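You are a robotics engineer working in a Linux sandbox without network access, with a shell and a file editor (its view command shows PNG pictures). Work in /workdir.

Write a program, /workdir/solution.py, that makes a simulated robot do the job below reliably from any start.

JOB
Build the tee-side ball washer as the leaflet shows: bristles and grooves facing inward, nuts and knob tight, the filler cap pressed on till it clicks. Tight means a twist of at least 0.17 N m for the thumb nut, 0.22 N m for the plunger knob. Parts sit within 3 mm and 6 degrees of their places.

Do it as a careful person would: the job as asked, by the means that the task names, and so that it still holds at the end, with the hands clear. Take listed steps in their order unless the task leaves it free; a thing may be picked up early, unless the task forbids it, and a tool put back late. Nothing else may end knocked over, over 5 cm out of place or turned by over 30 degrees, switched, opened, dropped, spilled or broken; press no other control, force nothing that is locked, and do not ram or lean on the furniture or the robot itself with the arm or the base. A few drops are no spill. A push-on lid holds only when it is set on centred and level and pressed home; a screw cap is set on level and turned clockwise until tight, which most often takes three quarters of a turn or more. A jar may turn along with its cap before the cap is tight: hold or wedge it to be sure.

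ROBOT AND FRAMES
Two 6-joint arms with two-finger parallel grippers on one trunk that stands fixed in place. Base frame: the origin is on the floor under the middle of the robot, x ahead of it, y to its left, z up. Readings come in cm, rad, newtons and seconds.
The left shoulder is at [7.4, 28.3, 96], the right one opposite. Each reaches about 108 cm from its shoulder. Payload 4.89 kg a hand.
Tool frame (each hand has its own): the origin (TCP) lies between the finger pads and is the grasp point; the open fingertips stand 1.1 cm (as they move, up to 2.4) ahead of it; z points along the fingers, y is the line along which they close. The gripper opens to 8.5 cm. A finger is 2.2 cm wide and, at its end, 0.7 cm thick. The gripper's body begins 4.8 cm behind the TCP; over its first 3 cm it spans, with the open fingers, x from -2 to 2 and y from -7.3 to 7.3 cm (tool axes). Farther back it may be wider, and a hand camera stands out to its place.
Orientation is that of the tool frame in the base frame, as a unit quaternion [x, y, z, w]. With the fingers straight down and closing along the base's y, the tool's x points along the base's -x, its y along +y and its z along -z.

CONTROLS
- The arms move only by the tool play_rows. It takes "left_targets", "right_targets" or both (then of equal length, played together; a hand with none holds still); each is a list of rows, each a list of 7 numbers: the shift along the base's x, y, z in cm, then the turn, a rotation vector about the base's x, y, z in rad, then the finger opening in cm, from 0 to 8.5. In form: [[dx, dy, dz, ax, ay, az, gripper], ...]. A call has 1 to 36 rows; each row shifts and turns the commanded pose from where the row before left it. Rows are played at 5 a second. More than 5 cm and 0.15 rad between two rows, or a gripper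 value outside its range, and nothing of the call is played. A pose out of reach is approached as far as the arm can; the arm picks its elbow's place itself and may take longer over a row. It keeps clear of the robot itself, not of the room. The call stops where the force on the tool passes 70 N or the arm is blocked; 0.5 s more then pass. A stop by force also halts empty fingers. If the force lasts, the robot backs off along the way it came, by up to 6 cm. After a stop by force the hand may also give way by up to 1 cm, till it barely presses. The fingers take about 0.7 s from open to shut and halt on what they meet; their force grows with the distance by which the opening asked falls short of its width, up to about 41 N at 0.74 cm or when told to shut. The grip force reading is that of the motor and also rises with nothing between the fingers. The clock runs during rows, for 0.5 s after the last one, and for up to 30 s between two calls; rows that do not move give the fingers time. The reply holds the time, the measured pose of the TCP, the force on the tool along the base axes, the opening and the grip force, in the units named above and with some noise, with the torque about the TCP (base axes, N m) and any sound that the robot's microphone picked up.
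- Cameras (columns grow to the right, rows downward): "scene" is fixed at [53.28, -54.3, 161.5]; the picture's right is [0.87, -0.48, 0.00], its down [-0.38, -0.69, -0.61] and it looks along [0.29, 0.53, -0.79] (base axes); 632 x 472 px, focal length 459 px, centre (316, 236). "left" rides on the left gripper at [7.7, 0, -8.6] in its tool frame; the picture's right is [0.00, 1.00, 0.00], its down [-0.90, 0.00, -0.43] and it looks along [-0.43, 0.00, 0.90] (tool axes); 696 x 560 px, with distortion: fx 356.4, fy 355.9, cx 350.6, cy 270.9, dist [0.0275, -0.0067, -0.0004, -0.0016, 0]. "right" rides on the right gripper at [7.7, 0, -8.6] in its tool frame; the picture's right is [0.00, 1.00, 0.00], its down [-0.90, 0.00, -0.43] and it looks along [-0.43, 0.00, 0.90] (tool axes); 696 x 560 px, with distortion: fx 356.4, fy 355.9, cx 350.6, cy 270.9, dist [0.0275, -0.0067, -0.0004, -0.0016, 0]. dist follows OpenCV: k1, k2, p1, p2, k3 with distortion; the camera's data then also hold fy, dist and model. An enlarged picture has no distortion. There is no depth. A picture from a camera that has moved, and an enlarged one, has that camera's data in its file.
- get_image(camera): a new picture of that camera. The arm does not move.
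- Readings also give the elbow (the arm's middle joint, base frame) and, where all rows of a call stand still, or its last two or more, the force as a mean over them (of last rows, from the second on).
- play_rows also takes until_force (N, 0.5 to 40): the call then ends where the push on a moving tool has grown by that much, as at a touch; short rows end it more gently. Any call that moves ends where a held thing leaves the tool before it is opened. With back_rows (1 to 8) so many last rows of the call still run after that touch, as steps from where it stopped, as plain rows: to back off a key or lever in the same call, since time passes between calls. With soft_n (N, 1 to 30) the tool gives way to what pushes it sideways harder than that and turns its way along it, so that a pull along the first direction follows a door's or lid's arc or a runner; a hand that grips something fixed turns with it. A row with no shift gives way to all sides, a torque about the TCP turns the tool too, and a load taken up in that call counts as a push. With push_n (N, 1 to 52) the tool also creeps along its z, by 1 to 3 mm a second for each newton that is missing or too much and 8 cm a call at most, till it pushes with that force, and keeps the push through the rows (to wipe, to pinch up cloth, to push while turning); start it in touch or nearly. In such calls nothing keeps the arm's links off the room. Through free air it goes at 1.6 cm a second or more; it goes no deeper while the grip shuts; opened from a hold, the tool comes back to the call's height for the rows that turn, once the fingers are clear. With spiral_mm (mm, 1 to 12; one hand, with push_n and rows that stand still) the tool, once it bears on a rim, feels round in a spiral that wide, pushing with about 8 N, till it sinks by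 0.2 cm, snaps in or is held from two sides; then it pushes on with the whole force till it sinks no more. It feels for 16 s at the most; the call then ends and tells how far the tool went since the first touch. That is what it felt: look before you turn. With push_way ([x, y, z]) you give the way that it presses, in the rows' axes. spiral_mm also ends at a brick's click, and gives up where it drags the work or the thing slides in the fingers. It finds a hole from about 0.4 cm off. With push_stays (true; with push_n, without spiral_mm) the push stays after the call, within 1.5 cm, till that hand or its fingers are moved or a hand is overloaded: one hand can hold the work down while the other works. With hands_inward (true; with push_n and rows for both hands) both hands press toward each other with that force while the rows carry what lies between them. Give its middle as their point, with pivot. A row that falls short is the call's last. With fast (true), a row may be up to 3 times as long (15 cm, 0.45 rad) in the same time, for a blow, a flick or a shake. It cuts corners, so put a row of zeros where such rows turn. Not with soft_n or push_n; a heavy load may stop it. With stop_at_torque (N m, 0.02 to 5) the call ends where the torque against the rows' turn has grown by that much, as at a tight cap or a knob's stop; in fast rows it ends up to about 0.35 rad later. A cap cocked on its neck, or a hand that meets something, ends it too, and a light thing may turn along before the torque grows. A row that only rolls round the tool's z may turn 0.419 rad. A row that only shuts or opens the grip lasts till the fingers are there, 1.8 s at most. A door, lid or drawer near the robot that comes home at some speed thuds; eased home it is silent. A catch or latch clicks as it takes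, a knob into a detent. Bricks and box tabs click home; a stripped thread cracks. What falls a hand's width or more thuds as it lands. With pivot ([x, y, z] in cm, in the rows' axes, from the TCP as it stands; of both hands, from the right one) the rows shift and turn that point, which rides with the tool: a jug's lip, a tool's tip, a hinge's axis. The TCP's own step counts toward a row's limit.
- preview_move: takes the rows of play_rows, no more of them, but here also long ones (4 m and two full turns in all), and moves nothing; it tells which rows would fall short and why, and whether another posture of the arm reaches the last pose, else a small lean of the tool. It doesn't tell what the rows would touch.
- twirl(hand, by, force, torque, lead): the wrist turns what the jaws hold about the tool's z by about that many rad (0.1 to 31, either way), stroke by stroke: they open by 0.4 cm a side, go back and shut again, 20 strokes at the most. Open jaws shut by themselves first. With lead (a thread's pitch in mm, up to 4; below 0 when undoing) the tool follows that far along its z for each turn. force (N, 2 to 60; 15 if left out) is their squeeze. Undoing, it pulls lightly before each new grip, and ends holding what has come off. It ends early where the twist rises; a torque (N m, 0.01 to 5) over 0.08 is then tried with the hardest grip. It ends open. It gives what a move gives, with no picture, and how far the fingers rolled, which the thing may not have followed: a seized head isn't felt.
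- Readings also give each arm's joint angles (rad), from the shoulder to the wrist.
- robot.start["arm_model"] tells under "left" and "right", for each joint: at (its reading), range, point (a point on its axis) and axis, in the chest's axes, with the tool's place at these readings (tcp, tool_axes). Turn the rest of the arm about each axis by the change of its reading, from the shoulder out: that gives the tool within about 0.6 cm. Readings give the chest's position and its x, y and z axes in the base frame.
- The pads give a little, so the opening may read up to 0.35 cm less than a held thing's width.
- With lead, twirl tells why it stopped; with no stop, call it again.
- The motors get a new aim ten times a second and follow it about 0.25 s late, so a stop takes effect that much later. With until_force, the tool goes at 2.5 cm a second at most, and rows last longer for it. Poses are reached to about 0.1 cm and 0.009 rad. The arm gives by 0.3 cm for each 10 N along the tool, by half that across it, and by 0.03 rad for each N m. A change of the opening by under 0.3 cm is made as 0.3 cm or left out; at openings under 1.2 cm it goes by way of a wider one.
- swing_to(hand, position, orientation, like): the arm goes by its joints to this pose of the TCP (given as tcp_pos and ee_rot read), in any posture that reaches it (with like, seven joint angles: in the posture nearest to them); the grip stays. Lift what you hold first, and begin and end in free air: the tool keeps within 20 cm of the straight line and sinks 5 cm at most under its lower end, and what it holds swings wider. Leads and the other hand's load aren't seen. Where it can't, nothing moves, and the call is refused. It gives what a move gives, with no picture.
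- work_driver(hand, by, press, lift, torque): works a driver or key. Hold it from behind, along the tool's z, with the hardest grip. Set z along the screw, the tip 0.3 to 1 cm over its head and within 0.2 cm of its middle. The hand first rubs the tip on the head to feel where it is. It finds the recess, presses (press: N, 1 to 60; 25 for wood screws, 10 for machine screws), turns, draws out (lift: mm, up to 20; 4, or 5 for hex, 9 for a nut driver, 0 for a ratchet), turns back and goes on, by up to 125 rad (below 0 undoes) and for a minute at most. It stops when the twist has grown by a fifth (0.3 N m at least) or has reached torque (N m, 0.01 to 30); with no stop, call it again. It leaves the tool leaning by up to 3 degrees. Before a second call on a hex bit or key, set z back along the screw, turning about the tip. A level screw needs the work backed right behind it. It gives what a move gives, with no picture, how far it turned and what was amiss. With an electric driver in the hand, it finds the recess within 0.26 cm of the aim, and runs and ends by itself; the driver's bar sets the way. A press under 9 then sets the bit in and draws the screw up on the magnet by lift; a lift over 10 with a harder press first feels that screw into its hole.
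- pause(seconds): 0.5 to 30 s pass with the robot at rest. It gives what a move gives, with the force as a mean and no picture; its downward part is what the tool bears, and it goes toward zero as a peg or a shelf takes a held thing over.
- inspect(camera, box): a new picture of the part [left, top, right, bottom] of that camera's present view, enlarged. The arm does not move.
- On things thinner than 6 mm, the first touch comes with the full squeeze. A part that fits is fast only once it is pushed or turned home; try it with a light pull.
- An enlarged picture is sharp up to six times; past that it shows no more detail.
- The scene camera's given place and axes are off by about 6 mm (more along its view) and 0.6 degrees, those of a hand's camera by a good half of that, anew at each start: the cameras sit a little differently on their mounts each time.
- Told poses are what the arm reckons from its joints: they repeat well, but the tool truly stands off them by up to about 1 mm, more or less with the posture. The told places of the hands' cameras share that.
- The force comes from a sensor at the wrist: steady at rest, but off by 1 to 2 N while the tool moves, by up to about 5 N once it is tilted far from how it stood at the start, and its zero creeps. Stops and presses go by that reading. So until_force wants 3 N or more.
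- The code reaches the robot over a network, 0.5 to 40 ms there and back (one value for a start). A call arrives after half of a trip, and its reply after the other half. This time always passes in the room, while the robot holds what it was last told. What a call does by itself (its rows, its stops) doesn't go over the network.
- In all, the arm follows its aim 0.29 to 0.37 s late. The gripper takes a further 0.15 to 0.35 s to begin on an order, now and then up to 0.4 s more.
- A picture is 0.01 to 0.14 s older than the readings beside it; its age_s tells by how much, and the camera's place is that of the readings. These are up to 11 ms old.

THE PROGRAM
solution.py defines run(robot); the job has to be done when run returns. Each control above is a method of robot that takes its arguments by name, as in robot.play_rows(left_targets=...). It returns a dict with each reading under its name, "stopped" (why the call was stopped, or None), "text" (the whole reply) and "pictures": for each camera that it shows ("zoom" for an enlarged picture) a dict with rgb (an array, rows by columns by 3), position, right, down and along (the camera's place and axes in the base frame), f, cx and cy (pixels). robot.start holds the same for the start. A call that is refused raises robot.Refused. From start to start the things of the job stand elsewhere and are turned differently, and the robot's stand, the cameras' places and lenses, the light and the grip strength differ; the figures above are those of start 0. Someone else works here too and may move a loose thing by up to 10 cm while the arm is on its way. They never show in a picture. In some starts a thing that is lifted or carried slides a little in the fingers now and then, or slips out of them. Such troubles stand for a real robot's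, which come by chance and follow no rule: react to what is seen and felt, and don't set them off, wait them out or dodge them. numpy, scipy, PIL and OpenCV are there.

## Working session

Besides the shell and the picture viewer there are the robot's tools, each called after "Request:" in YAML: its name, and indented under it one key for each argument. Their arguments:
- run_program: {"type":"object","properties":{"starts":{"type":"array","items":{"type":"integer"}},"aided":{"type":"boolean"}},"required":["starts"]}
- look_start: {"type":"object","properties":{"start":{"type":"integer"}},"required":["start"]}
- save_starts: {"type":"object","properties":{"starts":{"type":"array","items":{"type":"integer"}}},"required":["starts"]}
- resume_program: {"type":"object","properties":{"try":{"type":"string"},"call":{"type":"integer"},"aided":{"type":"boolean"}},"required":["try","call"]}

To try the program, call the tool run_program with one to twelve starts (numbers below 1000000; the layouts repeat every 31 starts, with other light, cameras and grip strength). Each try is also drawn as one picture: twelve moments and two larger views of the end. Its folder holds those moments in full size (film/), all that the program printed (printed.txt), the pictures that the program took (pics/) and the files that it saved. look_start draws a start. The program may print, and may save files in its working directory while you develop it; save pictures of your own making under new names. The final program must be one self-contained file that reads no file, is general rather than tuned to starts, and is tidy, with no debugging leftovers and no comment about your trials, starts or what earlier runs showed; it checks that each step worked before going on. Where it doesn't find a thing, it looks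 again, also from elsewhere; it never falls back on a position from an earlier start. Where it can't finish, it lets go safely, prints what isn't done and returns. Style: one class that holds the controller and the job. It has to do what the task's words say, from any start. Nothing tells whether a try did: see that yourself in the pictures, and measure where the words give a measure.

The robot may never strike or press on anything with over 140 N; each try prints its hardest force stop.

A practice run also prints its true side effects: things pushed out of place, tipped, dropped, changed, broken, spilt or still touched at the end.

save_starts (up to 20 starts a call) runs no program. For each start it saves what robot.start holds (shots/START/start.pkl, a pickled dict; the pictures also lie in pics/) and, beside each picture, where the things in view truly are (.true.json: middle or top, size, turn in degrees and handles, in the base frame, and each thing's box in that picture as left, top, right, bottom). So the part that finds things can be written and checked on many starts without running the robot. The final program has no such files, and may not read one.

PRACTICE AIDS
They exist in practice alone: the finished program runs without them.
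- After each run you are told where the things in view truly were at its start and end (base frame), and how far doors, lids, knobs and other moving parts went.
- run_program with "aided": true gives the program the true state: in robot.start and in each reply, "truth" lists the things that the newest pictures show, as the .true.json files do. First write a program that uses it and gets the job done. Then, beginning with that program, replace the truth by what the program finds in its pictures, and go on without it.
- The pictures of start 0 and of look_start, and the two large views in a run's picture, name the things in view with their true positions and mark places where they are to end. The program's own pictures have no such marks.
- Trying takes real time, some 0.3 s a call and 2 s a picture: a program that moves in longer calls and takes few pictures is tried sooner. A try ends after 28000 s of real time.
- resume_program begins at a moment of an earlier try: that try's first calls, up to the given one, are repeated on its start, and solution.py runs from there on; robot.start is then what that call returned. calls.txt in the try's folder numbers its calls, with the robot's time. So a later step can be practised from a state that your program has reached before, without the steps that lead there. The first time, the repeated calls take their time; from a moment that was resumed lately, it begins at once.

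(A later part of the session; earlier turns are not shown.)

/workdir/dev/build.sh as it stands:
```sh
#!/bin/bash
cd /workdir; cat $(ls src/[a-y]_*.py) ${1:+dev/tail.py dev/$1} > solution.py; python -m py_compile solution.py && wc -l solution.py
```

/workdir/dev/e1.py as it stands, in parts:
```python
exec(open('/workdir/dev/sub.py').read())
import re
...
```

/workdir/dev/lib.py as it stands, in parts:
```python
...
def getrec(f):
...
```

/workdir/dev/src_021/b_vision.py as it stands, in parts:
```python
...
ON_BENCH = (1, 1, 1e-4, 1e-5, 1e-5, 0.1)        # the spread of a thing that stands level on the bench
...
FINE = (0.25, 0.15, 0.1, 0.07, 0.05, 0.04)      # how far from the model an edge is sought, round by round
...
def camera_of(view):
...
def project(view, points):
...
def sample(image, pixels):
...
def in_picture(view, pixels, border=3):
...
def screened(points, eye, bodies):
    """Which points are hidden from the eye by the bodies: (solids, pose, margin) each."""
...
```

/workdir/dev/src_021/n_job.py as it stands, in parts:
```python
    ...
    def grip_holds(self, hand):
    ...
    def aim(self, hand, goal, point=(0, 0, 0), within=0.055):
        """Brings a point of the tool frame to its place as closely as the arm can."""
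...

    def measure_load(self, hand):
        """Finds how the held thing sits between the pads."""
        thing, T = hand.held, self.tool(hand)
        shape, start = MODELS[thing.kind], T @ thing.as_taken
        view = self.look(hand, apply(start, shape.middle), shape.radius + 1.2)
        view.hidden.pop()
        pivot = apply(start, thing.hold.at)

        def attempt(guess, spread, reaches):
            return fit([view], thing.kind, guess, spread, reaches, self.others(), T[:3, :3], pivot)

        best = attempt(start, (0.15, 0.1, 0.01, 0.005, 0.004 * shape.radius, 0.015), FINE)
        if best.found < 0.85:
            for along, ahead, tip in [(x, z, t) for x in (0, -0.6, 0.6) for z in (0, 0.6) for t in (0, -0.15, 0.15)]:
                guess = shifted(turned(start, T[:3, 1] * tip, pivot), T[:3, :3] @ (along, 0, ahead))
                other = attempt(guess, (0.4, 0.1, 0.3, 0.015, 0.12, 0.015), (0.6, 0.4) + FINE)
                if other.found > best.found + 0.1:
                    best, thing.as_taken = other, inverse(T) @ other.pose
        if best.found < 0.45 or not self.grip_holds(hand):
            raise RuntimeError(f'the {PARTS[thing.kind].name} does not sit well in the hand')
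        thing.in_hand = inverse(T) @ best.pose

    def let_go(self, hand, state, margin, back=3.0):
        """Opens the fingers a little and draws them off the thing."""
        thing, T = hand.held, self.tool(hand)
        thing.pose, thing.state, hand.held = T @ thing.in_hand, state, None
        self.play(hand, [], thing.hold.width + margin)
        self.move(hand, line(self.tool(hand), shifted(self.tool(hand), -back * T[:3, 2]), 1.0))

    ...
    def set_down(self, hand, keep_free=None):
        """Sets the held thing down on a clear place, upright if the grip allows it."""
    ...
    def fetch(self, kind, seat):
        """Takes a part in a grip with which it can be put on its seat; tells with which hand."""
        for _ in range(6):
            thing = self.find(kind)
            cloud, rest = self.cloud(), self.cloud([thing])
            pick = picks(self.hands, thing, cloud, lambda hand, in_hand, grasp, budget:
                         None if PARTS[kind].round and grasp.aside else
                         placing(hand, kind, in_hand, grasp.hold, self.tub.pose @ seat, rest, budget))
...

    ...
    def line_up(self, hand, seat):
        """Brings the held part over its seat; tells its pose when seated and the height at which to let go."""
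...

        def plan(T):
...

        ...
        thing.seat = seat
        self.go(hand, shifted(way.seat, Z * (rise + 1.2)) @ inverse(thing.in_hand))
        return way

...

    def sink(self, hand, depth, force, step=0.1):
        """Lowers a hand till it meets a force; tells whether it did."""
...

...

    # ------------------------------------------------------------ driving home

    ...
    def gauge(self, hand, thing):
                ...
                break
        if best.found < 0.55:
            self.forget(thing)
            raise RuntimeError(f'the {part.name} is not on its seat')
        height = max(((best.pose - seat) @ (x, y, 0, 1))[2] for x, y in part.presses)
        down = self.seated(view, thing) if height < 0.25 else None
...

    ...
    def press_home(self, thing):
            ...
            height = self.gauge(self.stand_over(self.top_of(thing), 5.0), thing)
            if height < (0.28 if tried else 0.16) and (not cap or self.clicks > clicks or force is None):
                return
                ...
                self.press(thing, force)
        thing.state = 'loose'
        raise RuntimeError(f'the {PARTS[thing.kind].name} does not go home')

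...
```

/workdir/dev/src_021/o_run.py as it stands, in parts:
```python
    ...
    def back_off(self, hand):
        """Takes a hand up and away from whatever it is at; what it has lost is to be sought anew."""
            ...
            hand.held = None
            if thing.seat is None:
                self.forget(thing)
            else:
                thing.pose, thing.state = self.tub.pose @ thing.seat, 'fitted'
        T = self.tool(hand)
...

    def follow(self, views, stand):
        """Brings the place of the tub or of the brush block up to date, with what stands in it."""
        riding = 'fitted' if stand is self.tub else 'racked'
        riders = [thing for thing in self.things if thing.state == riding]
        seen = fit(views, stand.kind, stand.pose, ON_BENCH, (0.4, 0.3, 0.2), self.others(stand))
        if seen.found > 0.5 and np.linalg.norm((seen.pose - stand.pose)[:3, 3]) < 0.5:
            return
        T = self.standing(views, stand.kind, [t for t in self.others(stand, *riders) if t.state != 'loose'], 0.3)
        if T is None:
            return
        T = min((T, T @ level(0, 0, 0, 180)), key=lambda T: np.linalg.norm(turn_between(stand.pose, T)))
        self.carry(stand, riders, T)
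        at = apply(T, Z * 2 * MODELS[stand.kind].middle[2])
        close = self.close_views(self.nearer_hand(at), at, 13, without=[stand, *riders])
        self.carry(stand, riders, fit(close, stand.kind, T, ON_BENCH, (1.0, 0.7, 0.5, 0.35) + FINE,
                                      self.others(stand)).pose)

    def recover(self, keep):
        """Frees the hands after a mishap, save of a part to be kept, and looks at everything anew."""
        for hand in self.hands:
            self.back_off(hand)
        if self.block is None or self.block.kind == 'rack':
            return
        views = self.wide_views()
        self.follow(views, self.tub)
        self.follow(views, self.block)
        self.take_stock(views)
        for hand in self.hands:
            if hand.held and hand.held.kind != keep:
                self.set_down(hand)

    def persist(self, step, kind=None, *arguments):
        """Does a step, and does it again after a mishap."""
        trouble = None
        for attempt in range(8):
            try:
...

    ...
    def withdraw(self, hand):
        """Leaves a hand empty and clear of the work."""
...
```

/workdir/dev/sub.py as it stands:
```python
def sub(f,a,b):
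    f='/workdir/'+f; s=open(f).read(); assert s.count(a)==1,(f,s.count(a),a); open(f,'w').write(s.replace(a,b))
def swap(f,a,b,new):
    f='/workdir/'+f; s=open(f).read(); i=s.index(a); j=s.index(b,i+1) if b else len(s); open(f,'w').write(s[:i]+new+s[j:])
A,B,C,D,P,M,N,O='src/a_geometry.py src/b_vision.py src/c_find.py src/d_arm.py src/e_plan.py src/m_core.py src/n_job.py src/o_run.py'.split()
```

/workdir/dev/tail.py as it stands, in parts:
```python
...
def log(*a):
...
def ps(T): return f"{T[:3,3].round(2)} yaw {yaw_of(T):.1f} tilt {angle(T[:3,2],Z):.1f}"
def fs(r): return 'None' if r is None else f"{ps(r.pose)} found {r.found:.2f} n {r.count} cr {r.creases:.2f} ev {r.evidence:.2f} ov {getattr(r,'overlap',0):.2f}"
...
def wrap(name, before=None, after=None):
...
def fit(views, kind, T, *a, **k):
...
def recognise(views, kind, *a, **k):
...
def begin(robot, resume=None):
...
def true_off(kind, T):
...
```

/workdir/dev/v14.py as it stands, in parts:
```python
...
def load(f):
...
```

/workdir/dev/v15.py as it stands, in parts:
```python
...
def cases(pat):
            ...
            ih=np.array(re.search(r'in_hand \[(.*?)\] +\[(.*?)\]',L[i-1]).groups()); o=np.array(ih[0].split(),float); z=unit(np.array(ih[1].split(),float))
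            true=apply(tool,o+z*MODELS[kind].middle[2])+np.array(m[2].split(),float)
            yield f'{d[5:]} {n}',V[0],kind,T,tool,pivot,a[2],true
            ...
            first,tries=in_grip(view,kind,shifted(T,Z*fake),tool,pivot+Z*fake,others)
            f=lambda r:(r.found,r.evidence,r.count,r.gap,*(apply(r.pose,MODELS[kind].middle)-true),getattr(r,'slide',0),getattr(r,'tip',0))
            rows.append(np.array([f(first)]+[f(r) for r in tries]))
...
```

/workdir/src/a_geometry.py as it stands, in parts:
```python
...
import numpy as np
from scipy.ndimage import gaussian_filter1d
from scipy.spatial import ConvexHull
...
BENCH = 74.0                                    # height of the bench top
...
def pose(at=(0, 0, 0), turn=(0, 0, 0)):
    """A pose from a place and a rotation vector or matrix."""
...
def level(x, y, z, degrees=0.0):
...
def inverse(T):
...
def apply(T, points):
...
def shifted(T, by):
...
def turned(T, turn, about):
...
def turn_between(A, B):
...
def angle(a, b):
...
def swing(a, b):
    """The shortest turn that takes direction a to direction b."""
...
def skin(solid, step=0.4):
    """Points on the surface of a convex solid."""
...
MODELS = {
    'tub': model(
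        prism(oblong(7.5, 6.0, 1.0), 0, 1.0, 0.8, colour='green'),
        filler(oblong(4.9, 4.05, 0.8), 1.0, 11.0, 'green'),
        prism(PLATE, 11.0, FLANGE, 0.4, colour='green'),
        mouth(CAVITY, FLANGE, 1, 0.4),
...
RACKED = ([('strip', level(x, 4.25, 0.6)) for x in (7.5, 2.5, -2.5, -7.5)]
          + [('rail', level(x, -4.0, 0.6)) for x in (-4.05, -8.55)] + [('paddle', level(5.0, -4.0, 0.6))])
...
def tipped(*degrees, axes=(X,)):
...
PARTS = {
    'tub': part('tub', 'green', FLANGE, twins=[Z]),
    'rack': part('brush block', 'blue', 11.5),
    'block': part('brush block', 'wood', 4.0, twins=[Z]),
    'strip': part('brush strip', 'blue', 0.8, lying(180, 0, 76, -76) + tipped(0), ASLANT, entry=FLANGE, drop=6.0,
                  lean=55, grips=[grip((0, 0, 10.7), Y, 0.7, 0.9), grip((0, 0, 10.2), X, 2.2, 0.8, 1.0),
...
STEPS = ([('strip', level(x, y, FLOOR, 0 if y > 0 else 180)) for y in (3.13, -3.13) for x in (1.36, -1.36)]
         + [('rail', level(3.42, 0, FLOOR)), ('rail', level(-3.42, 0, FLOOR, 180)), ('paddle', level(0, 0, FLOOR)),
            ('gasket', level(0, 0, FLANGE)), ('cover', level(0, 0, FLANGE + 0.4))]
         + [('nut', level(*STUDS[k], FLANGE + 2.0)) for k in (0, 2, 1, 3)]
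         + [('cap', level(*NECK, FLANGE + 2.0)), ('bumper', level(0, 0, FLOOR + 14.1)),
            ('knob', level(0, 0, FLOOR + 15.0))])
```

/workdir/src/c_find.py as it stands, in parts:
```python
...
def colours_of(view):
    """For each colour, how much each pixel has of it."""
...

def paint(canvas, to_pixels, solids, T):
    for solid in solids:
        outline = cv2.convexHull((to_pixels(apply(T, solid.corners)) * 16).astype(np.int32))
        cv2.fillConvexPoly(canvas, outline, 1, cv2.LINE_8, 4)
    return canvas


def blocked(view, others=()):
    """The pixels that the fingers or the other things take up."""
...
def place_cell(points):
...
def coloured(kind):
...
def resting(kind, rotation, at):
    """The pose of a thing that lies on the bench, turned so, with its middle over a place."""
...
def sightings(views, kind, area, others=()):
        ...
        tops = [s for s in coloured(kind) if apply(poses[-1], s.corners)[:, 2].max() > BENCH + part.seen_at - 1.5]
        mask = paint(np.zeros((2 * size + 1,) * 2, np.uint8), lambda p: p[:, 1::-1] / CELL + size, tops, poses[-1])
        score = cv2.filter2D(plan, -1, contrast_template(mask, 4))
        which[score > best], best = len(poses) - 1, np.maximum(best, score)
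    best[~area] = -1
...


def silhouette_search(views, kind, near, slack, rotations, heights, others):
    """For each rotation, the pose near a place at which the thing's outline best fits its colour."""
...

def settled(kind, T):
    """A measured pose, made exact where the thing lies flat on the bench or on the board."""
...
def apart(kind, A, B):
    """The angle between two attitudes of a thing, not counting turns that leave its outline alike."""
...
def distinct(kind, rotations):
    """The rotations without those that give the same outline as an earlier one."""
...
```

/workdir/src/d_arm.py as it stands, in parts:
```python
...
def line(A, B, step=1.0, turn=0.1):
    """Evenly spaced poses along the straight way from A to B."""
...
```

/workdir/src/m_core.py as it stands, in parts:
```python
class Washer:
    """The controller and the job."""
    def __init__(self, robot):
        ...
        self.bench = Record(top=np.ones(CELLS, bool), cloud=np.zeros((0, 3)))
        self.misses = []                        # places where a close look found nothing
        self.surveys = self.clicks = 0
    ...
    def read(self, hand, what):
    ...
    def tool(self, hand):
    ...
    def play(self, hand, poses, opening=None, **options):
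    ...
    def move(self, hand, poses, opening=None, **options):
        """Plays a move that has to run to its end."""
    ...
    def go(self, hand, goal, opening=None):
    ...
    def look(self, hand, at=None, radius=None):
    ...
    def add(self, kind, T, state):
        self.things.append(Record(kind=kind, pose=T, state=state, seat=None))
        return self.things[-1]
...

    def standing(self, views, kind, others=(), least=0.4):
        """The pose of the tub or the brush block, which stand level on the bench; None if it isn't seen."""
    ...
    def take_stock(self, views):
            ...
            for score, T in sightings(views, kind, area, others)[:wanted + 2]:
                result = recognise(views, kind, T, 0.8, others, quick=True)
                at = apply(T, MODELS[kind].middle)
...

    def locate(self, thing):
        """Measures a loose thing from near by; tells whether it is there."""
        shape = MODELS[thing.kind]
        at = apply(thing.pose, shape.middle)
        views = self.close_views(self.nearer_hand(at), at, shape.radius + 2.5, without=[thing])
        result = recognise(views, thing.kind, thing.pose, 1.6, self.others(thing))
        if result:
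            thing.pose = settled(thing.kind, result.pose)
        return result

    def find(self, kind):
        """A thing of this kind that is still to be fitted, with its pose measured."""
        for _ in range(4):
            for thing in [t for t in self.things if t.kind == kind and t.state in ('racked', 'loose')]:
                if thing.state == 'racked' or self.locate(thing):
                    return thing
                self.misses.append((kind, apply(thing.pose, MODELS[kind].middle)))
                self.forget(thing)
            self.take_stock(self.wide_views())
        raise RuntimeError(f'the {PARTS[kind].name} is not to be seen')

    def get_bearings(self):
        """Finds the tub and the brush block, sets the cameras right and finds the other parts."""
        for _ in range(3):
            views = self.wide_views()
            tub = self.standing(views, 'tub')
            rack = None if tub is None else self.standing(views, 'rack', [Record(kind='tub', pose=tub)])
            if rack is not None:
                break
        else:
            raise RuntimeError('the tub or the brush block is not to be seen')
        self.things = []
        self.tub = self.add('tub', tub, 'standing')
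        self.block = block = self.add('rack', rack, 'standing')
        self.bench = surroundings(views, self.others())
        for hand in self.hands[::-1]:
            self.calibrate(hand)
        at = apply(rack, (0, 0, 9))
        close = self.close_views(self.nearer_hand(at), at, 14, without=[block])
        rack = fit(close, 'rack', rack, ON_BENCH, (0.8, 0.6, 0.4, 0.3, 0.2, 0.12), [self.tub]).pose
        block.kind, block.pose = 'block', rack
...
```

```bash
cd /workdir && cat > dev/v16.py <<'E'
import pickle,numpy as np,collections
np.set_printoptions(precision=2,suppress=True,linewidth=200)
out=pickle.load(open('/tmp/l1.pkl','rb'))+pickle.load(open('/tmp/l2.pkl','rb'))
def choose(R,mode):
    f,e,n,g=R[:,:4].T
    if mode=='first': return 0
    if mode[0]=='e': s=e.copy(); s[0]+=mode[1]
    if mode[0]=='f': s=f*np.minimum(1,n/(0.6*n.max())); s[0]+=mode[1]
    if mode[0]=='g': s=f*np.minimum(1,n/(0.6*n.max()))-mode[2]*g; s[0]+=mode[1]
    return s.argmax()
for mode in ['first',('e',0.03),('e',0.08),('f',0.03),('f',0.08),('g',0.05,3),('g',0.1,5)]:
    for j in (0,1):
        d=collections.defaultdict(list)
        for name,kind,rows,t in out:
            r=rows[j][choose(rows[j],mode)]; d[kind].append((np.hypot(r[4],r[5]),abs(r[6])))
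        print(mode,j,' '.join(f"{k[:3]} {np.percentile(np.array(v)[:,0],90):.2f}/{np.array(v)[:,0].max():.2f}|{np.array(v)[:,1].max():.2f}" for k,v in d.items()))
E
python dev/v16.py
```

```text
first 0 cov 0.10/0.15|0.09 nut 0.16/0.18|0.31 str 0.81/0.86|0.53 rai 0.10/0.16|0.25 pad 0.16/0.22|2.32 gas 0.21/0.40|0.28 bum 0.13/0.15|0.10 kno 0.07/0.08|0.04
first 1 cov 0.10/0.17|1.59 nut 0.23/0.30|0.68 str 0.83/1.00|1.73 rai 0.15/0.19|1.45 pad 0.17/0.26|3.82 gas 0.26/0.43|1.81 bum 0.15/0.17|0.92 kno 0.31/0.35|0.60
('e', 0.03) 0 cov 0.09/0.15|0.10 nut 0.26/0.35|0.34 str 0.82/0.86|2.72 rai 0.10/0.16|0.25 pad 0.16/0.18|0.16 gas 0.21/0.40|0.28 bum 0.13/0.15|0.10 kno 0.08/0.08|0.04
('e', 0.03) 1 cov 0.09/0.15|0.10 nut 0.26/0.32|0.31 str 0.81/0.86|1.82 rai 0.11/0.15|0.38 pad 0.18/0.23|0.81 gas 0.16/0.29|0.88 bum 0.16/0.17|0.31 kno 0.09/0.10|0.16
('e', 0.08) 0 cov 0.10/0.15|0.09 nut 0.16/0.31|0.21 str 0.81/0.86|2.69 rai 0.10/0.16|0.25 pad 0.16/0.22|0.16 gas 0.21/0.40|0.28 bum 0.13/0.15|0.10 kno 0.07/0.08|0.04
('e', 0.08) 1 cov 0.09/0.15|0.10 nut 0.26/0.32|0.31 str 0.81/0.86|1.82 rai 0.11/0.15|0.38 pad 0.18/0.23|0.81 gas 0.16/0.29|0.88 bum 0.16/0.17|0.31 kno 0.09/0.10|0.16
('f', 0.03) 0 cov 0.10/0.15|0.09 nut 0.27/0.31|0.34 str 0.81/0.86|0.25 rai 0.10/0.16|0.25 pad 0.15/0.18|0.16 gas 0.21/0.40|0.28 bum 0.13/0.15|0.10 kno 0.07/0.08|0.04
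('f', 0.03) 1 cov 0.09/0.15|0.10 nut 0.26/0.35|0.34 str 0.81/0.86|1.16 rai 0.11/0.15|0.38 pad 0.16/0.23|1.45 gas 0.19/0.46|0.60 bum 0.16/0.17|0.31 kno 0.09/0.10|0.16
('f', 0.08) 0 cov 0.10/0.15|0.09 nut 0.18/0.31|0.26 str 0.81/0.86|0.27 rai 0.10/0.16|0.25 pad 0.16/0.18|0.16 gas 0.21/0.40|0.28 bum 0.13/0.15|0.10 kno 0.07/0.08|0.04
('f', 0.08) 1 cov 0.09/0.15|0.10 nut 0.26/0.35|0.34 str 0.81/0.86|1.22 rai 0.11/0.15|0.38 pad 0.16/0.23|1.55 gas 0.19/0.46|0.60 bum 0.16/0.17|0.31 kno 0.09/0.10|0.16
('g', 0.05, 3) 0 cov 0.10/0.15|0.09 nut 0.26/0.31|0.32 str 0.81/0.86|0.27 rai 0.10/0.16|0.25 pad 0.16/0.18|0.16 gas 0.21/0.40|0.28 bum 0.13/0.15|0.10 kno 0.07/0.08|0.04
('g', 0.05, 3) 1 cov 0.09/0.15|0.10 nut 0.26/0.33|0.32 str 0.81/0.86|1.19 rai 0.11/0.15|0.38 pad 0.16/0.23|1.45 gas 0.19/0.42|0.25 bum 0.15/0.17|0.31 kno 0.10/0.10|0.12
('g', 0.1, 5) 0 cov 0.10/0.15|0.09 nut 0.18/0.31|0.32 str 0.81/0.86|0.27 rai 0.10/0.16|0.25 pad 0.16/0.18|0.16 gas 0.21/0.40|0.28 bum 0.13/0.15|0.10 kno 0.07/0.08|0.04
('g', 0.1, 5) 1 cov 0.09/0.15|0.10 nut 0.26/0.33|0.32 str 0.81/0.86|1.22 rai 0.10/0.15|0.38 pad 0.13/0.23|1.55 gas 0.19/0.42|0.25 bum 0.15/0.17|0.31 kno 0.10/0.10|0.12
```

```bash
cd /workdir && python - <<'E'
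exec(open('/workdir/dev/sub.py').read())
sub('dev/v15.py',"getattr(r,'slide',0),getattr(r,'tip',0))","getattr(r,'slide',0),getattr(r,'tip',0),*(apply(r.pose,MODELS[kind].middle)-apply(shifted(T,Z*fake),MODELS[kind].middle)),np.linalg.norm(turn_between(T,r.pose)))")
sub('dev/v15.py',"true=apply(tool,o+z*MODELS[kind].middle[2])+","true=apply(tool,o+z*MODELS[kind].middle[2])+T[:3,1]*MODELS[kind].middle[1]+")
E
(python dev/v15.py 'runs/021_start[0-4]' /tmp/l1.pkl & python dev/v15.py 'runs/021_start[5-9]' /tmp/l2.pkl; wait); cat > dev/v16.py <<'E'
import pickle,numpy as np,collections
np.set_printoptions(precision=2,suppress=True,linewidth=200)
out=pickle.load(open('/tmp/l1.pkl','rb'))+pickle.load(open('/tmp/l2.pkl','rb'))
def choose(R,mode):
    f,e,n,g=R[:,:4].T; lat=np.hypot(R[:,9],R[:,10]); rot=R[:,12]
    s=f*np.minimum(1,n/(0.6*n.max()))-mode[1]*np.minimum(lat,0.4)-mode[2]*np.minimum(rot,0.1)-mode[3]*g; s[0]+=mode[0]
    return s.argmax()
for mode in [(0.08,0,0,0),(0.08,0.3,0,0),(0.06,0.3,0.5,0),(0.08,0.5,0.5,3),(0.05,0.5,0.5,0)]:
    for j in (0,1):
        d=collections.defaultdict(list)
        for name,kind,rows,t in out:
            r=rows[j][choose(rows[j],mode)]; d[kind].append((np.hypot(r[4],r[5]),abs(r[6])))
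        print(mode,j,' '.join(f"{k[:3]} {np.percentile(np.array(v)[:,0],90):.2f}/{np.array(v)[:,0].max():.2f}|{np.array(v)[:,1].max():.2f}" for k,v in d.items()))
E
python dev/v16.py
```

```text
139 0.8988049716400586
143 0.876979264346036
(0.08, 0, 0, 0) 0 cov 0.10/0.15|0.09 nut 0.18/0.31|0.26 str 0.15/0.22|0.27 rai 0.10/0.16|0.25 pad 0.16/0.18|0.16 gas 0.21/0.40|0.28 bum 0.13/0.15|0.10 kno 0.07/0.08|0.04
(0.08, 0, 0, 0) 1 cov 0.09/0.15|0.10 nut 0.26/0.35|0.34 str 0.14/0.19|1.22 rai 0.11/0.15|0.38 pad 0.16/0.23|1.55 gas 0.19/0.46|0.60 bum 0.16/0.17|0.31 kno 0.09/0.10|0.16
(0.08, 0.3, 0, 0) 0 cov 0.10/0.15|0.09 nut 0.16/0.27|0.19 str 0.15/0.22|0.27 rai 0.10/0.16|0.25 pad 0.16/0.22|0.16 gas 0.21/0.40|0.28 bum 0.13/0.15|0.10 kno 0.07/0.08|0.04
(0.08, 0.3, 0, 0) 1 cov 0.09/0.15|0.10 nut 0.23/0.28|0.23 str 0.15/0.22|1.22 rai 0.11/0.15|0.38 pad 0.10/0.18|1.45 gas 0.19/0.42|0.25 bum 0.14/0.17|0.13 kno 0.08/0.09|0.12
(0.06, 0.3, 0.5, 0) 0 cov 0.10/0.15|0.09 nut 0.16/0.27|0.19 str 0.15/0.22|0.25 rai 0.10/0.16|0.25 pad 0.16/0.18|0.16 gas 0.21/0.40|0.28 bum 0.13/0.15|0.10 kno 0.07/0.08|0.04
(0.06, 0.3, 0.5, 0) 1 cov 0.09/0.15|0.10 nut 0.21/0.28|0.23 str 0.15/0.22|1.16 rai 0.11/0.15|0.38 pad 0.10/0.18|1.45 gas 0.19/0.42|0.25 bum 0.14/0.17|0.13 kno 0.08/0.09|0.12
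(0.08, 0.5, 0.5, 3) 0 cov 0.10/0.15|0.09 nut 0.16/0.18|0.19 str 0.15/0.22|0.27 rai 0.10/0.16|0.25 pad 0.16/0.18|0.16 gas 0.21/0.40|0.28 bum 0.13/0.15|0.10 kno 0.07/0.08|0.04
(0.08, 0.5, 0.5, 3) 1 cov 0.09/0.15|0.10 nut 0.19/0.28|0.22 str 0.14/0.21|1.16 rai 0.10/0.15|0.16 pad 0.10/0.18|1.45 gas 0.19/0.42|0.25 bum 0.14/0.17|0.13 kno 0.08/0.09|0.12
(0.05, 0.5, 0.5, 0) 0 cov 0.10/0.15|0.09 nut 0.16/0.27|0.17 str 0.15/0.22|0.25 rai 0.10/0.16|0.13 pad 0.16/0.18|0.16 gas 0.21/0.40|0.28 bum 0.13/0.15|0.10 kno 0.07/0.08|0.04
(0.05, 0.5, 0.5, 0) 1 cov 0.09/0.15|0.10 nut 0.19/0.27|0.22 str 0.15/0.22|1.16 rai 0.10/0.15|0.16 pad 0.10/0.18|1.45 gas 0.19/0.42|0.25 bum 0.14/0.17|0.13 kno 0.08/0.09|0.12
```

```bash
cd /workdir && cat > dev/e2.py <<'E'
exec(open('/workdir/dev/sub.py').read())
swap(N,"    def measure_load(","    def let_go(",'''    def measure_load(self, hand):
        """Finds how the held thing sits between the pads, where it may have slid down or tipped."""
        thing, T = hand.held, self.tool(hand)
        shape, start = MODELS[thing.kind], T @ thing.as_taken
        view = self.look(hand, apply(start, shape.middle), shape.radius + 1.2)
        view.hidden.pop()
        pivot, firm = apply(start, thing.hold.at), (0.15, 0.1, 0.01, 0.005, 0.004 * shape.radius, 0.015)
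        guesses = [(start, firm, FINE), (T @ thing.in_hand, firm, FINE)]
        for slide in np.arange(0, min(3.1, 0.5 + 0.5 * shape.radius), 0.3):
            for tip in (0, -0.2, 0.2):
                guesses.append((shifted(turned(start, T[:3, 1] * tip, pivot), -Z * slide),
                                (0.2, 0.1, 0.15, 0.005, 0.1 if tip or shape.radius < 5 else 0.03, 0.015),
                                (0.6, 0.4) + FINE if tip else FINE))
        results = [fit([view], thing.kind, *guess, self.others(), T[:3, :3], pivot) for guess in guesses]
        most = max(result.count for result in results)

        def merit(result):
            aside = np.linalg.norm((apply(result.pose, shape.middle) - apply(start, shape.middle))[:2])
            tipped_by = np.linalg.norm(turn_between(start, result.pose))
            return (result.found * min(1, result.count / (0.6 * most + 0.1)) - 3 * result.gap
                    - 0.5 * min(aside, 0.4) - 0.5 * min(tipped_by, 0.1) + 0.08 * (result is results[0]))

        best = max(results, key=merit)
        if best.found < 0.45 or not self.grip_holds(hand):
            raise RuntimeError(f'the {PARTS[thing.kind].name} does not sit well in the hand')
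        thing.in_hand = inverse(T) @ best.pose

''')
sub(N,"        self.go(hand, shifted(way.seat, Z * (rise + 1.2)) @ inverse(thing.in_hand))","        self.go(hand, shifted(way.seat, Z * (rise + 2.2)) @ inverse(thing.in_hand))")
swap(N,"    def sink(","    # ------------------------------------------------------------ driving home",'''    def lower(self, hand, to, force, step=0.1):
        """Moves a hand to a pose below it unless it meets a force; tells whether it did."""
        stopped = self.play(hand, line(self.tool(hand), to, step), until_force=force)
        if hand.held and not self.grip_holds(hand):
            raise RuntimeError(f'the {PARTS[hand.held.kind].name} has left the hand')
        return bool(stopped)

    def sink(self, hand, depth, force, step=0.1):
        return self.lower(hand, shifted(self.tool(hand), -Z * depth), force, step)

    def slip_on(self, hand, way, tries):
        """Lowers the held part into its slot or on to its stud, trying around the aim; tells whether it went."""
        thing, part = hand.held, PARTS[hand.held.kind]
        rim = shifted(way.seat, Z * (BENCH + part.entry - way.seat[2, 3])) @ inverse(thing.in_hand)
        foot = apply(thing.in_hand, 2 * MODELS[thing.kind].middle * (way.seat[2, 2] < 0))
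        early = self.lower(hand, shifted(rim, Z * 0.5), 5, 0.3)
        above = (self.tool(hand) - rim)[2, 3] + 0.7 if early else 0.5
        offsets = sorted(((x, y) for x in range(-3, 4) for y in range(-3, 4)), key=lambda p: np.hypot(*p))
        for offset in offsets[:tries]:
            self.move(hand, [shifted(self.tool(hand), Z * (above - (self.tool(hand) - rim)[2, 3]))])
            self.aim(hand, shifted(rim, way.seat[:3, :2] @ offset * 0.1 + Z * above), foot)
            if not self.sink(hand, above + part.bite, 5):
                return True
            above = max(above, (self.tool(hand) - rim)[2, 3] + 0.55)
        self.move(hand, line(self.tool(hand), shifted(self.tool(hand), Z * 2.5), 1.0))
        return False

    def put_on(self, kind, seat):
        """Fetches a part, unless a hand has it already, and lets it down on its seat."""
        hand = next((hand for hand in self.hands if hand.held), None) or self.fetch(kind, seat)
        thing = hand.held
        for tries in (9, 21):
            way = self.line_up(hand, seat)
            if self.slip_on(hand, way, tries):
                break
            thing.seat = None
        else:
            raise RuntimeError(f'the {PARTS[kind].name} does not go on')
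        depth = (self.tool(hand) - shifted(way.seat, Z * way.height) @ inverse(thing.in_hand))[2, 3]
        self.sink(hand, depth, *((10, 0.5) if depth > 3 else (5, 0.15)))
        self.let_go(hand, 'fitted', 0.7)
        thing.pose, thing.doubted = self.tub.pose @ seat, False
        return thing

''')
sub(N,"""        if best.found < 0.55:
            self.forget(thing)
            raise RuntimeError(f'the {part.name} is not on its seat')
""","""        if best.found < 0.55 or colour_share(view, thing.kind, best.pose, others) < 0.25:
            if thing.doubted:
                self.lose(thing)
            thing.doubted = True
            raise RuntimeError(f'the {part.name} is not on its seat')
""")
sub(N,"if height < (0.28 if tried else 0.16) and","if height < (0.3 if tried else 0.22) and")
sub(N,"        thing.state = 'loose'\n        raise RuntimeError(f'the {PARTS[thing.kind].name} does not go home')","        thing.state = 'astray'\n        raise RuntimeError(f'the {PARTS[thing.kind].name} does not go home')")
sub(M,"Record(kind=kind, pose=T, state=state, seat=None)","Record(kind=kind, pose=T, state=state, seat=None, doubted=False)")
sub(M,"""        self.misses = []  ""","""        self.lost = []                          # things that are to be sought near where they were last
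        self.misses = []  """)
sub(M,"    def standing(",'''    def lose(self, thing):
        self.forget(thing)
        self.lost.append(thing)

    def standing(''')
swap(M,"    def locate(","    def get_bearings(",'''    def locate(self, thing):
        """Measures a loose thing from near by; tells whether it is there."""
        shape, astray = MODELS[thing.kind], thing.state == 'astray'
        at, others = apply(thing.pose, shape.middle), self.others(thing)
        views = self.close_views(self.nearer_hand(at), at, shape.radius + 2.5 + astray, 2 + astray, [thing])
        result = recognise(views, thing.kind, thing.pose, 2.2 if astray else 1.6, others, 'tumbled' if astray else 'leaning')
        if result:
            thing.pose = settled(thing.kind, result.pose)
        return result

    def hunt(self, kind, place):
        """Seeks a thing that may lie anyhow, and on anything, around a place; None if it isn't there."""
        at = np.r_[place[:2], BENCH + 4]
        views = self.close_views(self.nearer_hand(at), at, 22, 3)
        for point in glimpses(views, kind, at, self.bench.top, self.others())[:2]:
            thing = self.add(kind, pose(point - MODELS[kind].middle), 'unsure')
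            thing.state = 'astray'
            if self.locate(thing):
                return thing
            self.forget(thing)
        return None

    def find(self, kind):
        """A thing of this kind that is still to be fitted, with its pose measured."""
        for _ in range(3):
            for thing in [t for state in ('astray', 'racked', 'loose') for t in self.things
                          if t.kind == kind and t.state == state]:
                if thing.state == 'racked' or self.locate(thing):
                    return thing
                at = apply(thing.pose, MODELS[kind].middle)
                self.misses.append((kind, at))
                self.forget(thing)
                thing = self.hunt(kind, at)
                if thing:
                    return thing
            self.take_stock(self.wide_views())
        for stand in (self.tub, self.block):
            thing = self.hunt(kind, stand.pose[:3, 3])
            if thing:
                return thing
        raise RuntimeError(f'the {PARTS[kind].name} is not to be seen')

''')
sub(M,"recognise(views, kind, T, 0.8, others, quick=True)","recognise(views, kind, T, 0.8, others, 'flat')")
E
python dev/e2.py; grep -n "tall\|quick" src/*.py dev/tail.py
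```

```text
src/c_find.py:206:def recognise(views, kind, guess, slack, others, tall=False, quick=False):
src/c_find.py:223:    for rotations in [flat] if quick else [flat, leaning]:
src/c_find.py:226:        heights = np.arange(min(lift), max(lift) + (16.0 if tall else 1.3), 0.5 if tall else 0.25)
src/c_find.py:228:            if overlap > 0.25 and len(chosen) < (1 if quick else 3) and all(apart(kind, T, U) > 12 for _, U in chosen):
src/c_find.py:234:                if not quick and any(angle(T[2, :3], rest[2, :3]) < 1 for rest in part.rests):
dev/tail.py:59:    if not k.get('quick'):
```

```bash
cd /workdir && cat > dev/e3.py <<'E'
exec(open('/workdir/dev/sub.py').read())
sub(A,"from scipy.ndimage import gaussian_filter1d","from scipy.ndimage import gaussian_filter1d, label")
sub(C,"""            mask = paint(np.zeros((2 * size + 1,) * 2, np.uint8),
                         lambda p: (project(view, p) - centre) / scale + size, solids, T)
""","""            mask = np.zeros((2 * size + 1,) * 2, np.uint8)
            to_eye = apply(inverse(T), camera_of(view)[:3, 3]) - solids[0].middle
            before = [s for s in shape.solids if not s.colour and (s.middle - solids[0].middle)[1] * to_eye[1] > 0]
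            for group, value in ((solids, 1), (before, 0)):
                paint(mask, lambda p: (project(view, p) - centre) / scale + size, group, T, value)
""")
sub(C,"def paint(canvas, to_pixels, solids, T):","def paint(canvas, to_pixels, solids, T, value=1):")
sub(C,"cv2.fillConvexPoly(canvas, outline, 1, cv2.LINE_8, 4)","cv2.fillConvexPoly(canvas, outline, value, cv2.LINE_8, 4)")
swap(C,"def recognise(","def settled(",'''def attitudes(kind, sort):
    """Groups of rotations for a thing that lies 'flat', is 'leaning' or has 'tumbled' anyhow."""
    part = PARTS[kind]
    turns = [level(0, 0, 0, degrees) for degrees in range(0, 360, 15 if part.round else 5)]
    if sort == 'flat':
        return [distinct(kind, [turn @ rest for turn in turns]) for rest in part.rests]
    if sort == 'leaning':
        return [distinct(kind, [turn @ lean @ rest for lean in part.leans for turn in turns])
                for rest in part.rests if part.leans]
    k = np.arange(260) + 0.5
    rise, heading = 1 - k / 130, k * np.pi * (3 - np.sqrt(5))
    axes = np.c_[np.sqrt(1 - rise ** 2)[:, None] * np.c_[np.cos(heading), np.sin(heading)], rise]
    return [[pose(turn=swing(Z, axis)) @ turn for axis in axes for turn in turns[::99 if part.round else 4]]]


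def same_colour(kind, things):
    return [thing for thing in things if PARTS[thing.kind].colour == PARTS[kind].colour]


def recognise(views, kind, guess, slack, others, sorts, hints=()):
    """The pose of a loose thing near a guess, from two or more views; None if it isn't there."""
    part, shape = PARTS[kind], MODELS[kind]
    near, anywhere, results = apply(guess, shape.middle), 'tumbled' in sorts, []

    def refine(T, overlap, tilt, reaches):
        result = fit(views, kind, T, (0.5, 0.5, 0.5, tilt, tilt, max(tilt, 0.15)), reaches + FINE, others)
        sunk = max(0.0, BENCH - 0.08 - apply(result.pose, shape.corners)[:, 2].min())
        result.merit = result.evidence - sunk + 0.3 * overlap + 0.05 * (tilt < 0.01) - 9 * (result.count < 15)
        result.overlap = overlap
        results.append(result)
        return result.pose

    for sort in sorts:
        found, chosen = [], []
        for rotations in attitudes(kind, sort):
            lift = [apply(resting(kind, R, near), shape.middle)[2] for R in rotations[::3]]
            heights = near[2] + np.linspace(-slack, slack, 13) if anywhere else np.arange(min(lift), max(lift) + 1.3, 0.25)
            found += silhouette_search(views, kind, near, slack, rotations, heights,
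                                       same_colour(kind, others) if anywhere else others)
        for overlap, T in sorted(found, key=lambda item: -item[0]):
            if overlap > 0.25 and len(chosen) < 2 * len(sorts) - 1 and all(apart(kind, T, U) > 12 for _, U in chosen):
                chosen.append((overlap, T))
        for overlap, T in chosen:
            for twin in part.twins:
                start = turned(T, T[:3, :3] @ twin, apply(T, shape.middle))
                refine(start, overlap, 0.15, (0.35,))
                if sort == 'tumbled':
                    refine(start, overlap, 0.3, (0.9, 0.7, 0.5, 0.35))
                elif len(sorts) > 1 and sort == 'flat':
                    refine(refine(start, overlap, 1e-4, (0.7, 0.5, 0.35)), overlap, 0.15, ())
        for T in hints if sort == 'flat' else ():
            refine(T, chosen[0][0] if chosen else 0.3, 0.005, (0.35,))
        best = max(results, key=lambda result: result.merit, default=None)
        if best and best.found > 0.85 and best.overlap > 0.55 and not anywhere:
            break
    return best if best and best.found > 0.6 and best.count >= 15 else None


def colour_share(view, kind, T, others):
    """How much of what should show of a thing has its colour."""
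    points = apply(T, np.concatenate([skin(solid, 0.2) for solid in coloured(kind)]))
    bodies = [(MODELS[kind].solids, T, -0.04)] + view.hidden + [(MODELS[o.kind].solids, o.pose, 0.03) for o in others]
    points = points[in_picture(view, project(view, points))][:30000]
    pixels = project(view, points[~screened(points, camera_of(view)[:3, 3], bodies)])
    return float(sample(colours_of(view)[PARTS[kind].colour], pixels[None]).mean()) if len(pixels) else 0.0


def glimpses(views, kind, at, area, others):
    """Points in the space around a place where the views agree on a thing's colour, the likeliest first."""
    step, span = 0.5, np.arange(-17, 17, 0.5)
    grid = np.stack(np.meshgrid(at[0] + span, at[1] + span, BENCH + np.arange(0.25, 20, step), indexing='ij'), -1)
    points, votes = grid.reshape(len(span) ** 2, -1, 3), []
    for view in views:
        pixels = project(view, points)
        masked = sample(blocked(view, same_colour(kind, others)).astype(np.float32), pixels) > 0
        amount = sample(colours_of(view)[PARTS[kind].colour], pixels)
        votes.append((np.sign(amount - 0.4) * (in_picture(view, pixels) & ~masked)).ravel())
    points, votes = points.reshape(-1, 3), np.array(votes)
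    agreed = ((votes > 0).sum(0) >= 2) & area[tuple(place_cell(points).T)]
    bodies = [(MODELS[o.kind].solids, o.pose, 0.1) for o in others]
    for view, vote in zip(views, votes):
        vote[agreed] *= ~screened(points[agreed], camera_of(view)[:3, 3], bodies)
    agreed &= ((votes > 0).sum(0) >= 2) & (votes >= 0).all(0)
    labels = label(agreed.reshape(grid.shape[:3]), np.ones((3, 3, 3)))[0].ravel()
    bulk = sum(ConvexHull(solid.corners).volume for solid in coloured(kind))
    misfit = abs(np.log((np.bincount(labels)[1:] * step ** 3) / (1.5 * bulk)))
    return [points[labels == k + 1].mean(0) for k in np.argsort(misfit) if misfit[k] < 2.5]


''')
swap(M,"    def locate(","    def find(",'''    def locate(self, thing):
        """Measures a loose thing from near by; tells whether it is there."""
        shape, others = MODELS[thing.kind], self.others(thing)
        at = apply(thing.pose, shape.middle)
        if thing.state == 'astray':
            homes = [stand.pose @ T for stand, places in ((self.block, RACKED), (self.tub, STEPS))
                     for kind, T in places if kind == thing.kind]
            views = self.close_views(self.nearer_hand(at), at, 1.2 * shape.radius + 3, 3, [thing])
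            result = recognise(views, thing.kind, thing.pose, 1.5 + 0.2 * shape.radius, others,
                               ('flat', 'leaning', 'tumbled'),
                               [T for T in homes if np.linalg.norm((T[:3, 3] - at)[:2]) < 3])
        else:
            views = self.close_views(self.nearer_hand(at), at, shape.radius + 2.5, 2, [thing])
            result = recognise(views, thing.kind, thing.pose, 1.6, others, ('flat', 'leaning'))
        if result:
            thing.pose = settled(thing.kind, result.pose)
        return result

    def hunt(self, kind, place):
        """Seeks a thing that may lie anyhow, and on anything, around a place; None if it isn't there."""
        at = np.r_[place[:2], BENCH + 4]
        views = self.close_views(self.nearer_hand(at), at, 22, 3)
        for point in glimpses(views, kind, at, self.bench.top, self.others())[:2]:
            thing = self.add(kind, pose(point - MODELS[kind].middle), 'astray')
            if self.locate(thing):
                for seat in (seat for k, seat in STEPS if k == kind):
                    off = inverse(self.tub.pose @ seat) @ thing.pose
                    if np.hypot(*off[:2, 3]) < 0.4 and angle(off[:3, 2], Z) < 6 and (PARTS[kind].round or off[0, 0] > 0.9):
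                        thing.state, thing.seat = 'fitted', seat
                return thing
            self.forget(thing)
        return None

''')
swap(M,"    def find(","    def get_bearings(",'''    def find(self, kind):
        """A thing of this kind that is still to be fitted, with its pose measured."""
        for places in ((), [self.tub.pose[:3, 3]], [self.block.pose[:3, 3]], ()):
            for thing in [t for state in ('astray', 'racked', 'loose') for t in self.things
                          if t.kind == kind and t.state == state]:
                if thing.state == 'racked' or self.locate(thing):
                    return thing
                self.misses.append((kind, apply(thing.pose, MODELS[kind].middle)))
                self.forget(thing)
                places = [self.misses[-1][1], *places]
            for place in places:
                thing = self.hunt(kind, place)
                if thing:
                    return thing
            self.take_stock(self.wide_views())
        raise RuntimeError(f'the {PARTS[kind].name} is not to be seen')

''')
sub(M,"0.8, others, 'flat')","0.8, others, ('flat',))")
sub(N,"""            thing = self.find(kind)
""","""            thing = self.find(kind)
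            if thing.state == 'fitted':
                raise RuntimeError(f'the {PARTS[kind].name} is on a seat already')
""")
sub(O,"""            if thing.seat is None:
                self.forget(thing)
""","""            if thing.seat is None:
                thing.pose = self.tool(hand) @ thing.in_hand
                self.lose(thing)
""")
swap(O,"    def follow(","    def persist(",'''    def follow(self, views, stand):
        """Brings the place of the tub or of the brush block up to date, with what stands in it."""
        riders = [thing for thing in self.things if thing.state == ('fitted' if stand is self.tub else 'racked')]
        seen = fit(views, stand.kind, stand.pose, ON_BENCH, (0.4, 0.3, 0.2), self.others(stand))
        if seen.found < 0.5 or np.linalg.norm((seen.pose - stand.pose)[:3, 3]) > 0.5:
            T = self.standing(views, stand.kind, [t for t in self.others(stand, *riders) if t.state != 'loose'], 0.3)
            if T is not None:
                self.carry(stand, riders, min((T, T @ level(0, 0, 0, 180)),
                                              key=lambda T: np.linalg.norm(turn_between(stand.pose, T))))
        elif stand is self.block and not riders:
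            return
        at = apply(stand.pose, Z * 2 * MODELS[stand.kind].middle[2])
        close = self.close_views(self.nearer_hand(at), at, 13, without=[stand, *riders])
        seen = fit(close, stand.kind, stand.pose, ON_BENCH, (1.0, 0.7, 0.5, 0.35) + FINE, self.others(stand))
        if seen.found > 0.45:
            self.carry(stand, riders, seen.pose)

    def recover(self, keep):
        """Frees the hands after a mishap, save of a part to be kept, and looks at everything anew."""
        for hand in self.hands:
            self.back_off(hand)
        if self.block is None or self.block.kind == 'rack':
            return
        views = self.wide_views()
        self.follow(views, self.tub)
        self.follow(views, self.block)
        while self.lost:
            thing = self.lost.pop()
            self.hunt(thing.kind, apply(thing.pose, MODELS[thing.kind].middle))
        self.take_stock(views)
        for hand in self.hands:
            if hand.held and hand.held.kind != keep:
                self.set_down(hand)

''')
sub('dev/tail.py',"if not k.get('quick'):","if len(a[3])>1:")
E
python dev/e3.py && cat > dev/v17.py <<'E'
exec(open('/workdir/dev/lib.py').read())
import re,collections
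res=collections.defaultdict(list)
for d in sorted(glob.glob('runs/021_start*')):
    for l in open(d+'/log.txt'):
        m=re.match(r'\[(\d+) .*gauge (\w+) ',l)
        if not m or int(m[1])>520: continue
        V,kind,T,a,k,r=getrec(f'{d}/fit_{m[1]}_{m[2]}.pkl')
        res[kind].append((r.found,colour_share(V[0],kind,r.pose,a[2]),r.count))
for k,v in res.items(): v=np.array(v); print(k,len(v),'found',np.percentile(v[:,0],[0,10,50]),'share',np.percentile(v[:,1],[0,10,50]),'n',v[:,2].min())
V,kind,T,a,k,r=getrec('runs/021_start0/rec_333_paddle.pkl'); t=time.time()
r=recognise(V,kind,a[0],a[1],a[2],('flat','leaning')); print(fs(r),time.time()-t); t=time.time()
r=recognise(V,kind,shifted(a[0],Z*2),3,a[2],('flat','leaning','tumbled')); print(fs(r),time.time()-t)
E
python dev/v17.py
```

```text
strip 41 found [0.973 1.    1.   ] share [0.878 0.914 0.978] n 23.0
rail 23 found [0.975 0.979 1.   ] share [0.494 0.601 0.701] n 33.0
paddle 9 found [0.918 0.921 0.969] share [0.588 0.687 0.837] n 49.0
gasket 9 found [0.722 0.794 0.933] share [0.892 0.902 0.947] n 65.0
cover 8 found [0.715 0.732 0.815] share [0.818 0.878 0.951] n 130.0
nut 129 found [0.891 0.936 0.984] share [0.732 0.8   0.866] n 52.0
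cap 14 found [0.889 0.897 0.972] share [0.345 0.435 0.57 ] n 35.0
bumper 7 found [0.924 0.933 0.985] share [0.146 0.485 0.822] n 66.0
knob 13 found [0.952 0.965 0.984] share [0.828 0.847 0.934] n 52.0
None 1.63584566116333
[72.995 25.07  76.554] yaw -54.48 tilt 88.90 found 0.81 n 209 cr 0.78 ev 0.64 ov 0.64 9.433319330215454
```

```bash
cd /workdir && python - <<'E'
exec(open('/workdir/dev/sub.py').read())
sub(N,"best.pose, others) < 0.25:","best.pose, others) < 0.08:")
s=open('dev/tail.py').read()
s+='''
wrap('hunt', after=lambda s, r, t, kind, place: log('  hunt', kind, place[:2].round(0), 'None' if r is None else f'{r.state} {ps(r.pose)} ' + true_off(kind, r.pose), f'{t:.0f}s'))
wrap('locate', after=lambda s, r, t, thing: r and log('  located', thing.kind, true_off(thing.kind, thing.pose)))
_glimpses = glimpses
def glimpses(views, kind, *a):
    r = _glimpses(views, kind, *a); log('   glimpses', [v.n for v in views], np.round(r[:3], 1).tolist())
    pickle.dump(([(v.n, v.mount, v.hidden) for v in views], kind, None, a, {}, r), open(f'gli_{views[-1].n}_{kind}.pkl', 'wb'))
    return r
'''
open('dev/tail.py','w').write(s)
E
cat > dev/x6.py <<'E'
DROP = Record(plan=None, moves=0)
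_move = Washer.move
def move(self, hand, poses, opening=None, **o):
    if hand.held and DROP.plan and len(poses) > 1:
        if DROP.moves == DROP.plan[0]:
            k = max(1, int(len(poses) * DROP.plan[1])); DROP.plan = None
            _move(self, hand, poses[:k], opening, **o)
            self.play(hand, [], hand.held.hold.width + 0.7); self.play(hand, [self.tool(hand)] * 3); self.play(hand, [], 0)
            log('DROPPED', hand.held.kind, 'move', DROP.moves, (self.tool(hand) @ hand.held.in_hand)[:3, 3].round(1))
            raise RuntimeError('let fall')
        DROP.moves += 1
    _move(self, hand, poses, opening, **o)
Washer.move = move
def rehearse(robot, lists):
    w = begin(robot)
    rng = np.random.default_rng(int(abs(robot.start['left_tcp_pos'][0] * 1000 + robot.start['right_tcp_pos'][1] * 100)))
    try:
        w.persist(w.get_bearings); w.persist(w.bring_tub_near)
        for k, drop in lists[rng.integers(len(lists))]:
            DROP.plan, DROP.moves = ((rng.choice(3, p=(.25, .6, .15)), rng.uniform(.3, 1)) if drop else None), 0
            try: w.persist(w.fit_part, *STEPS[k]); log('RESULT ok', STEPS[k][0])
            except RuntimeError as e:
                log('RESULT FAILED', STEPS[k][0], e)
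                for hand in w.hands: w.withdraw(hand)
                if k in (6, 7, 8) and len(lists) > 1: break
    except Exception: log(traceback.format_exc()); print('CRASH')
def run(robot):
    import builtins; builtins.print = lambda *a, **k: _print(*a, **k) if k.get('file') else None
    rehearse(robot, [[(0, 1), (2, 1), (4, 1), (6, 1)], [(4, 1), (1, 1), (6, 1), (14, 1), (15, 1)], [(7, 1), (8, 1), (9, 1), (13, 1), (10, 1)]])
_print = print
E
dev/build.sh x6.py
```

```text
2114 solution.py
```

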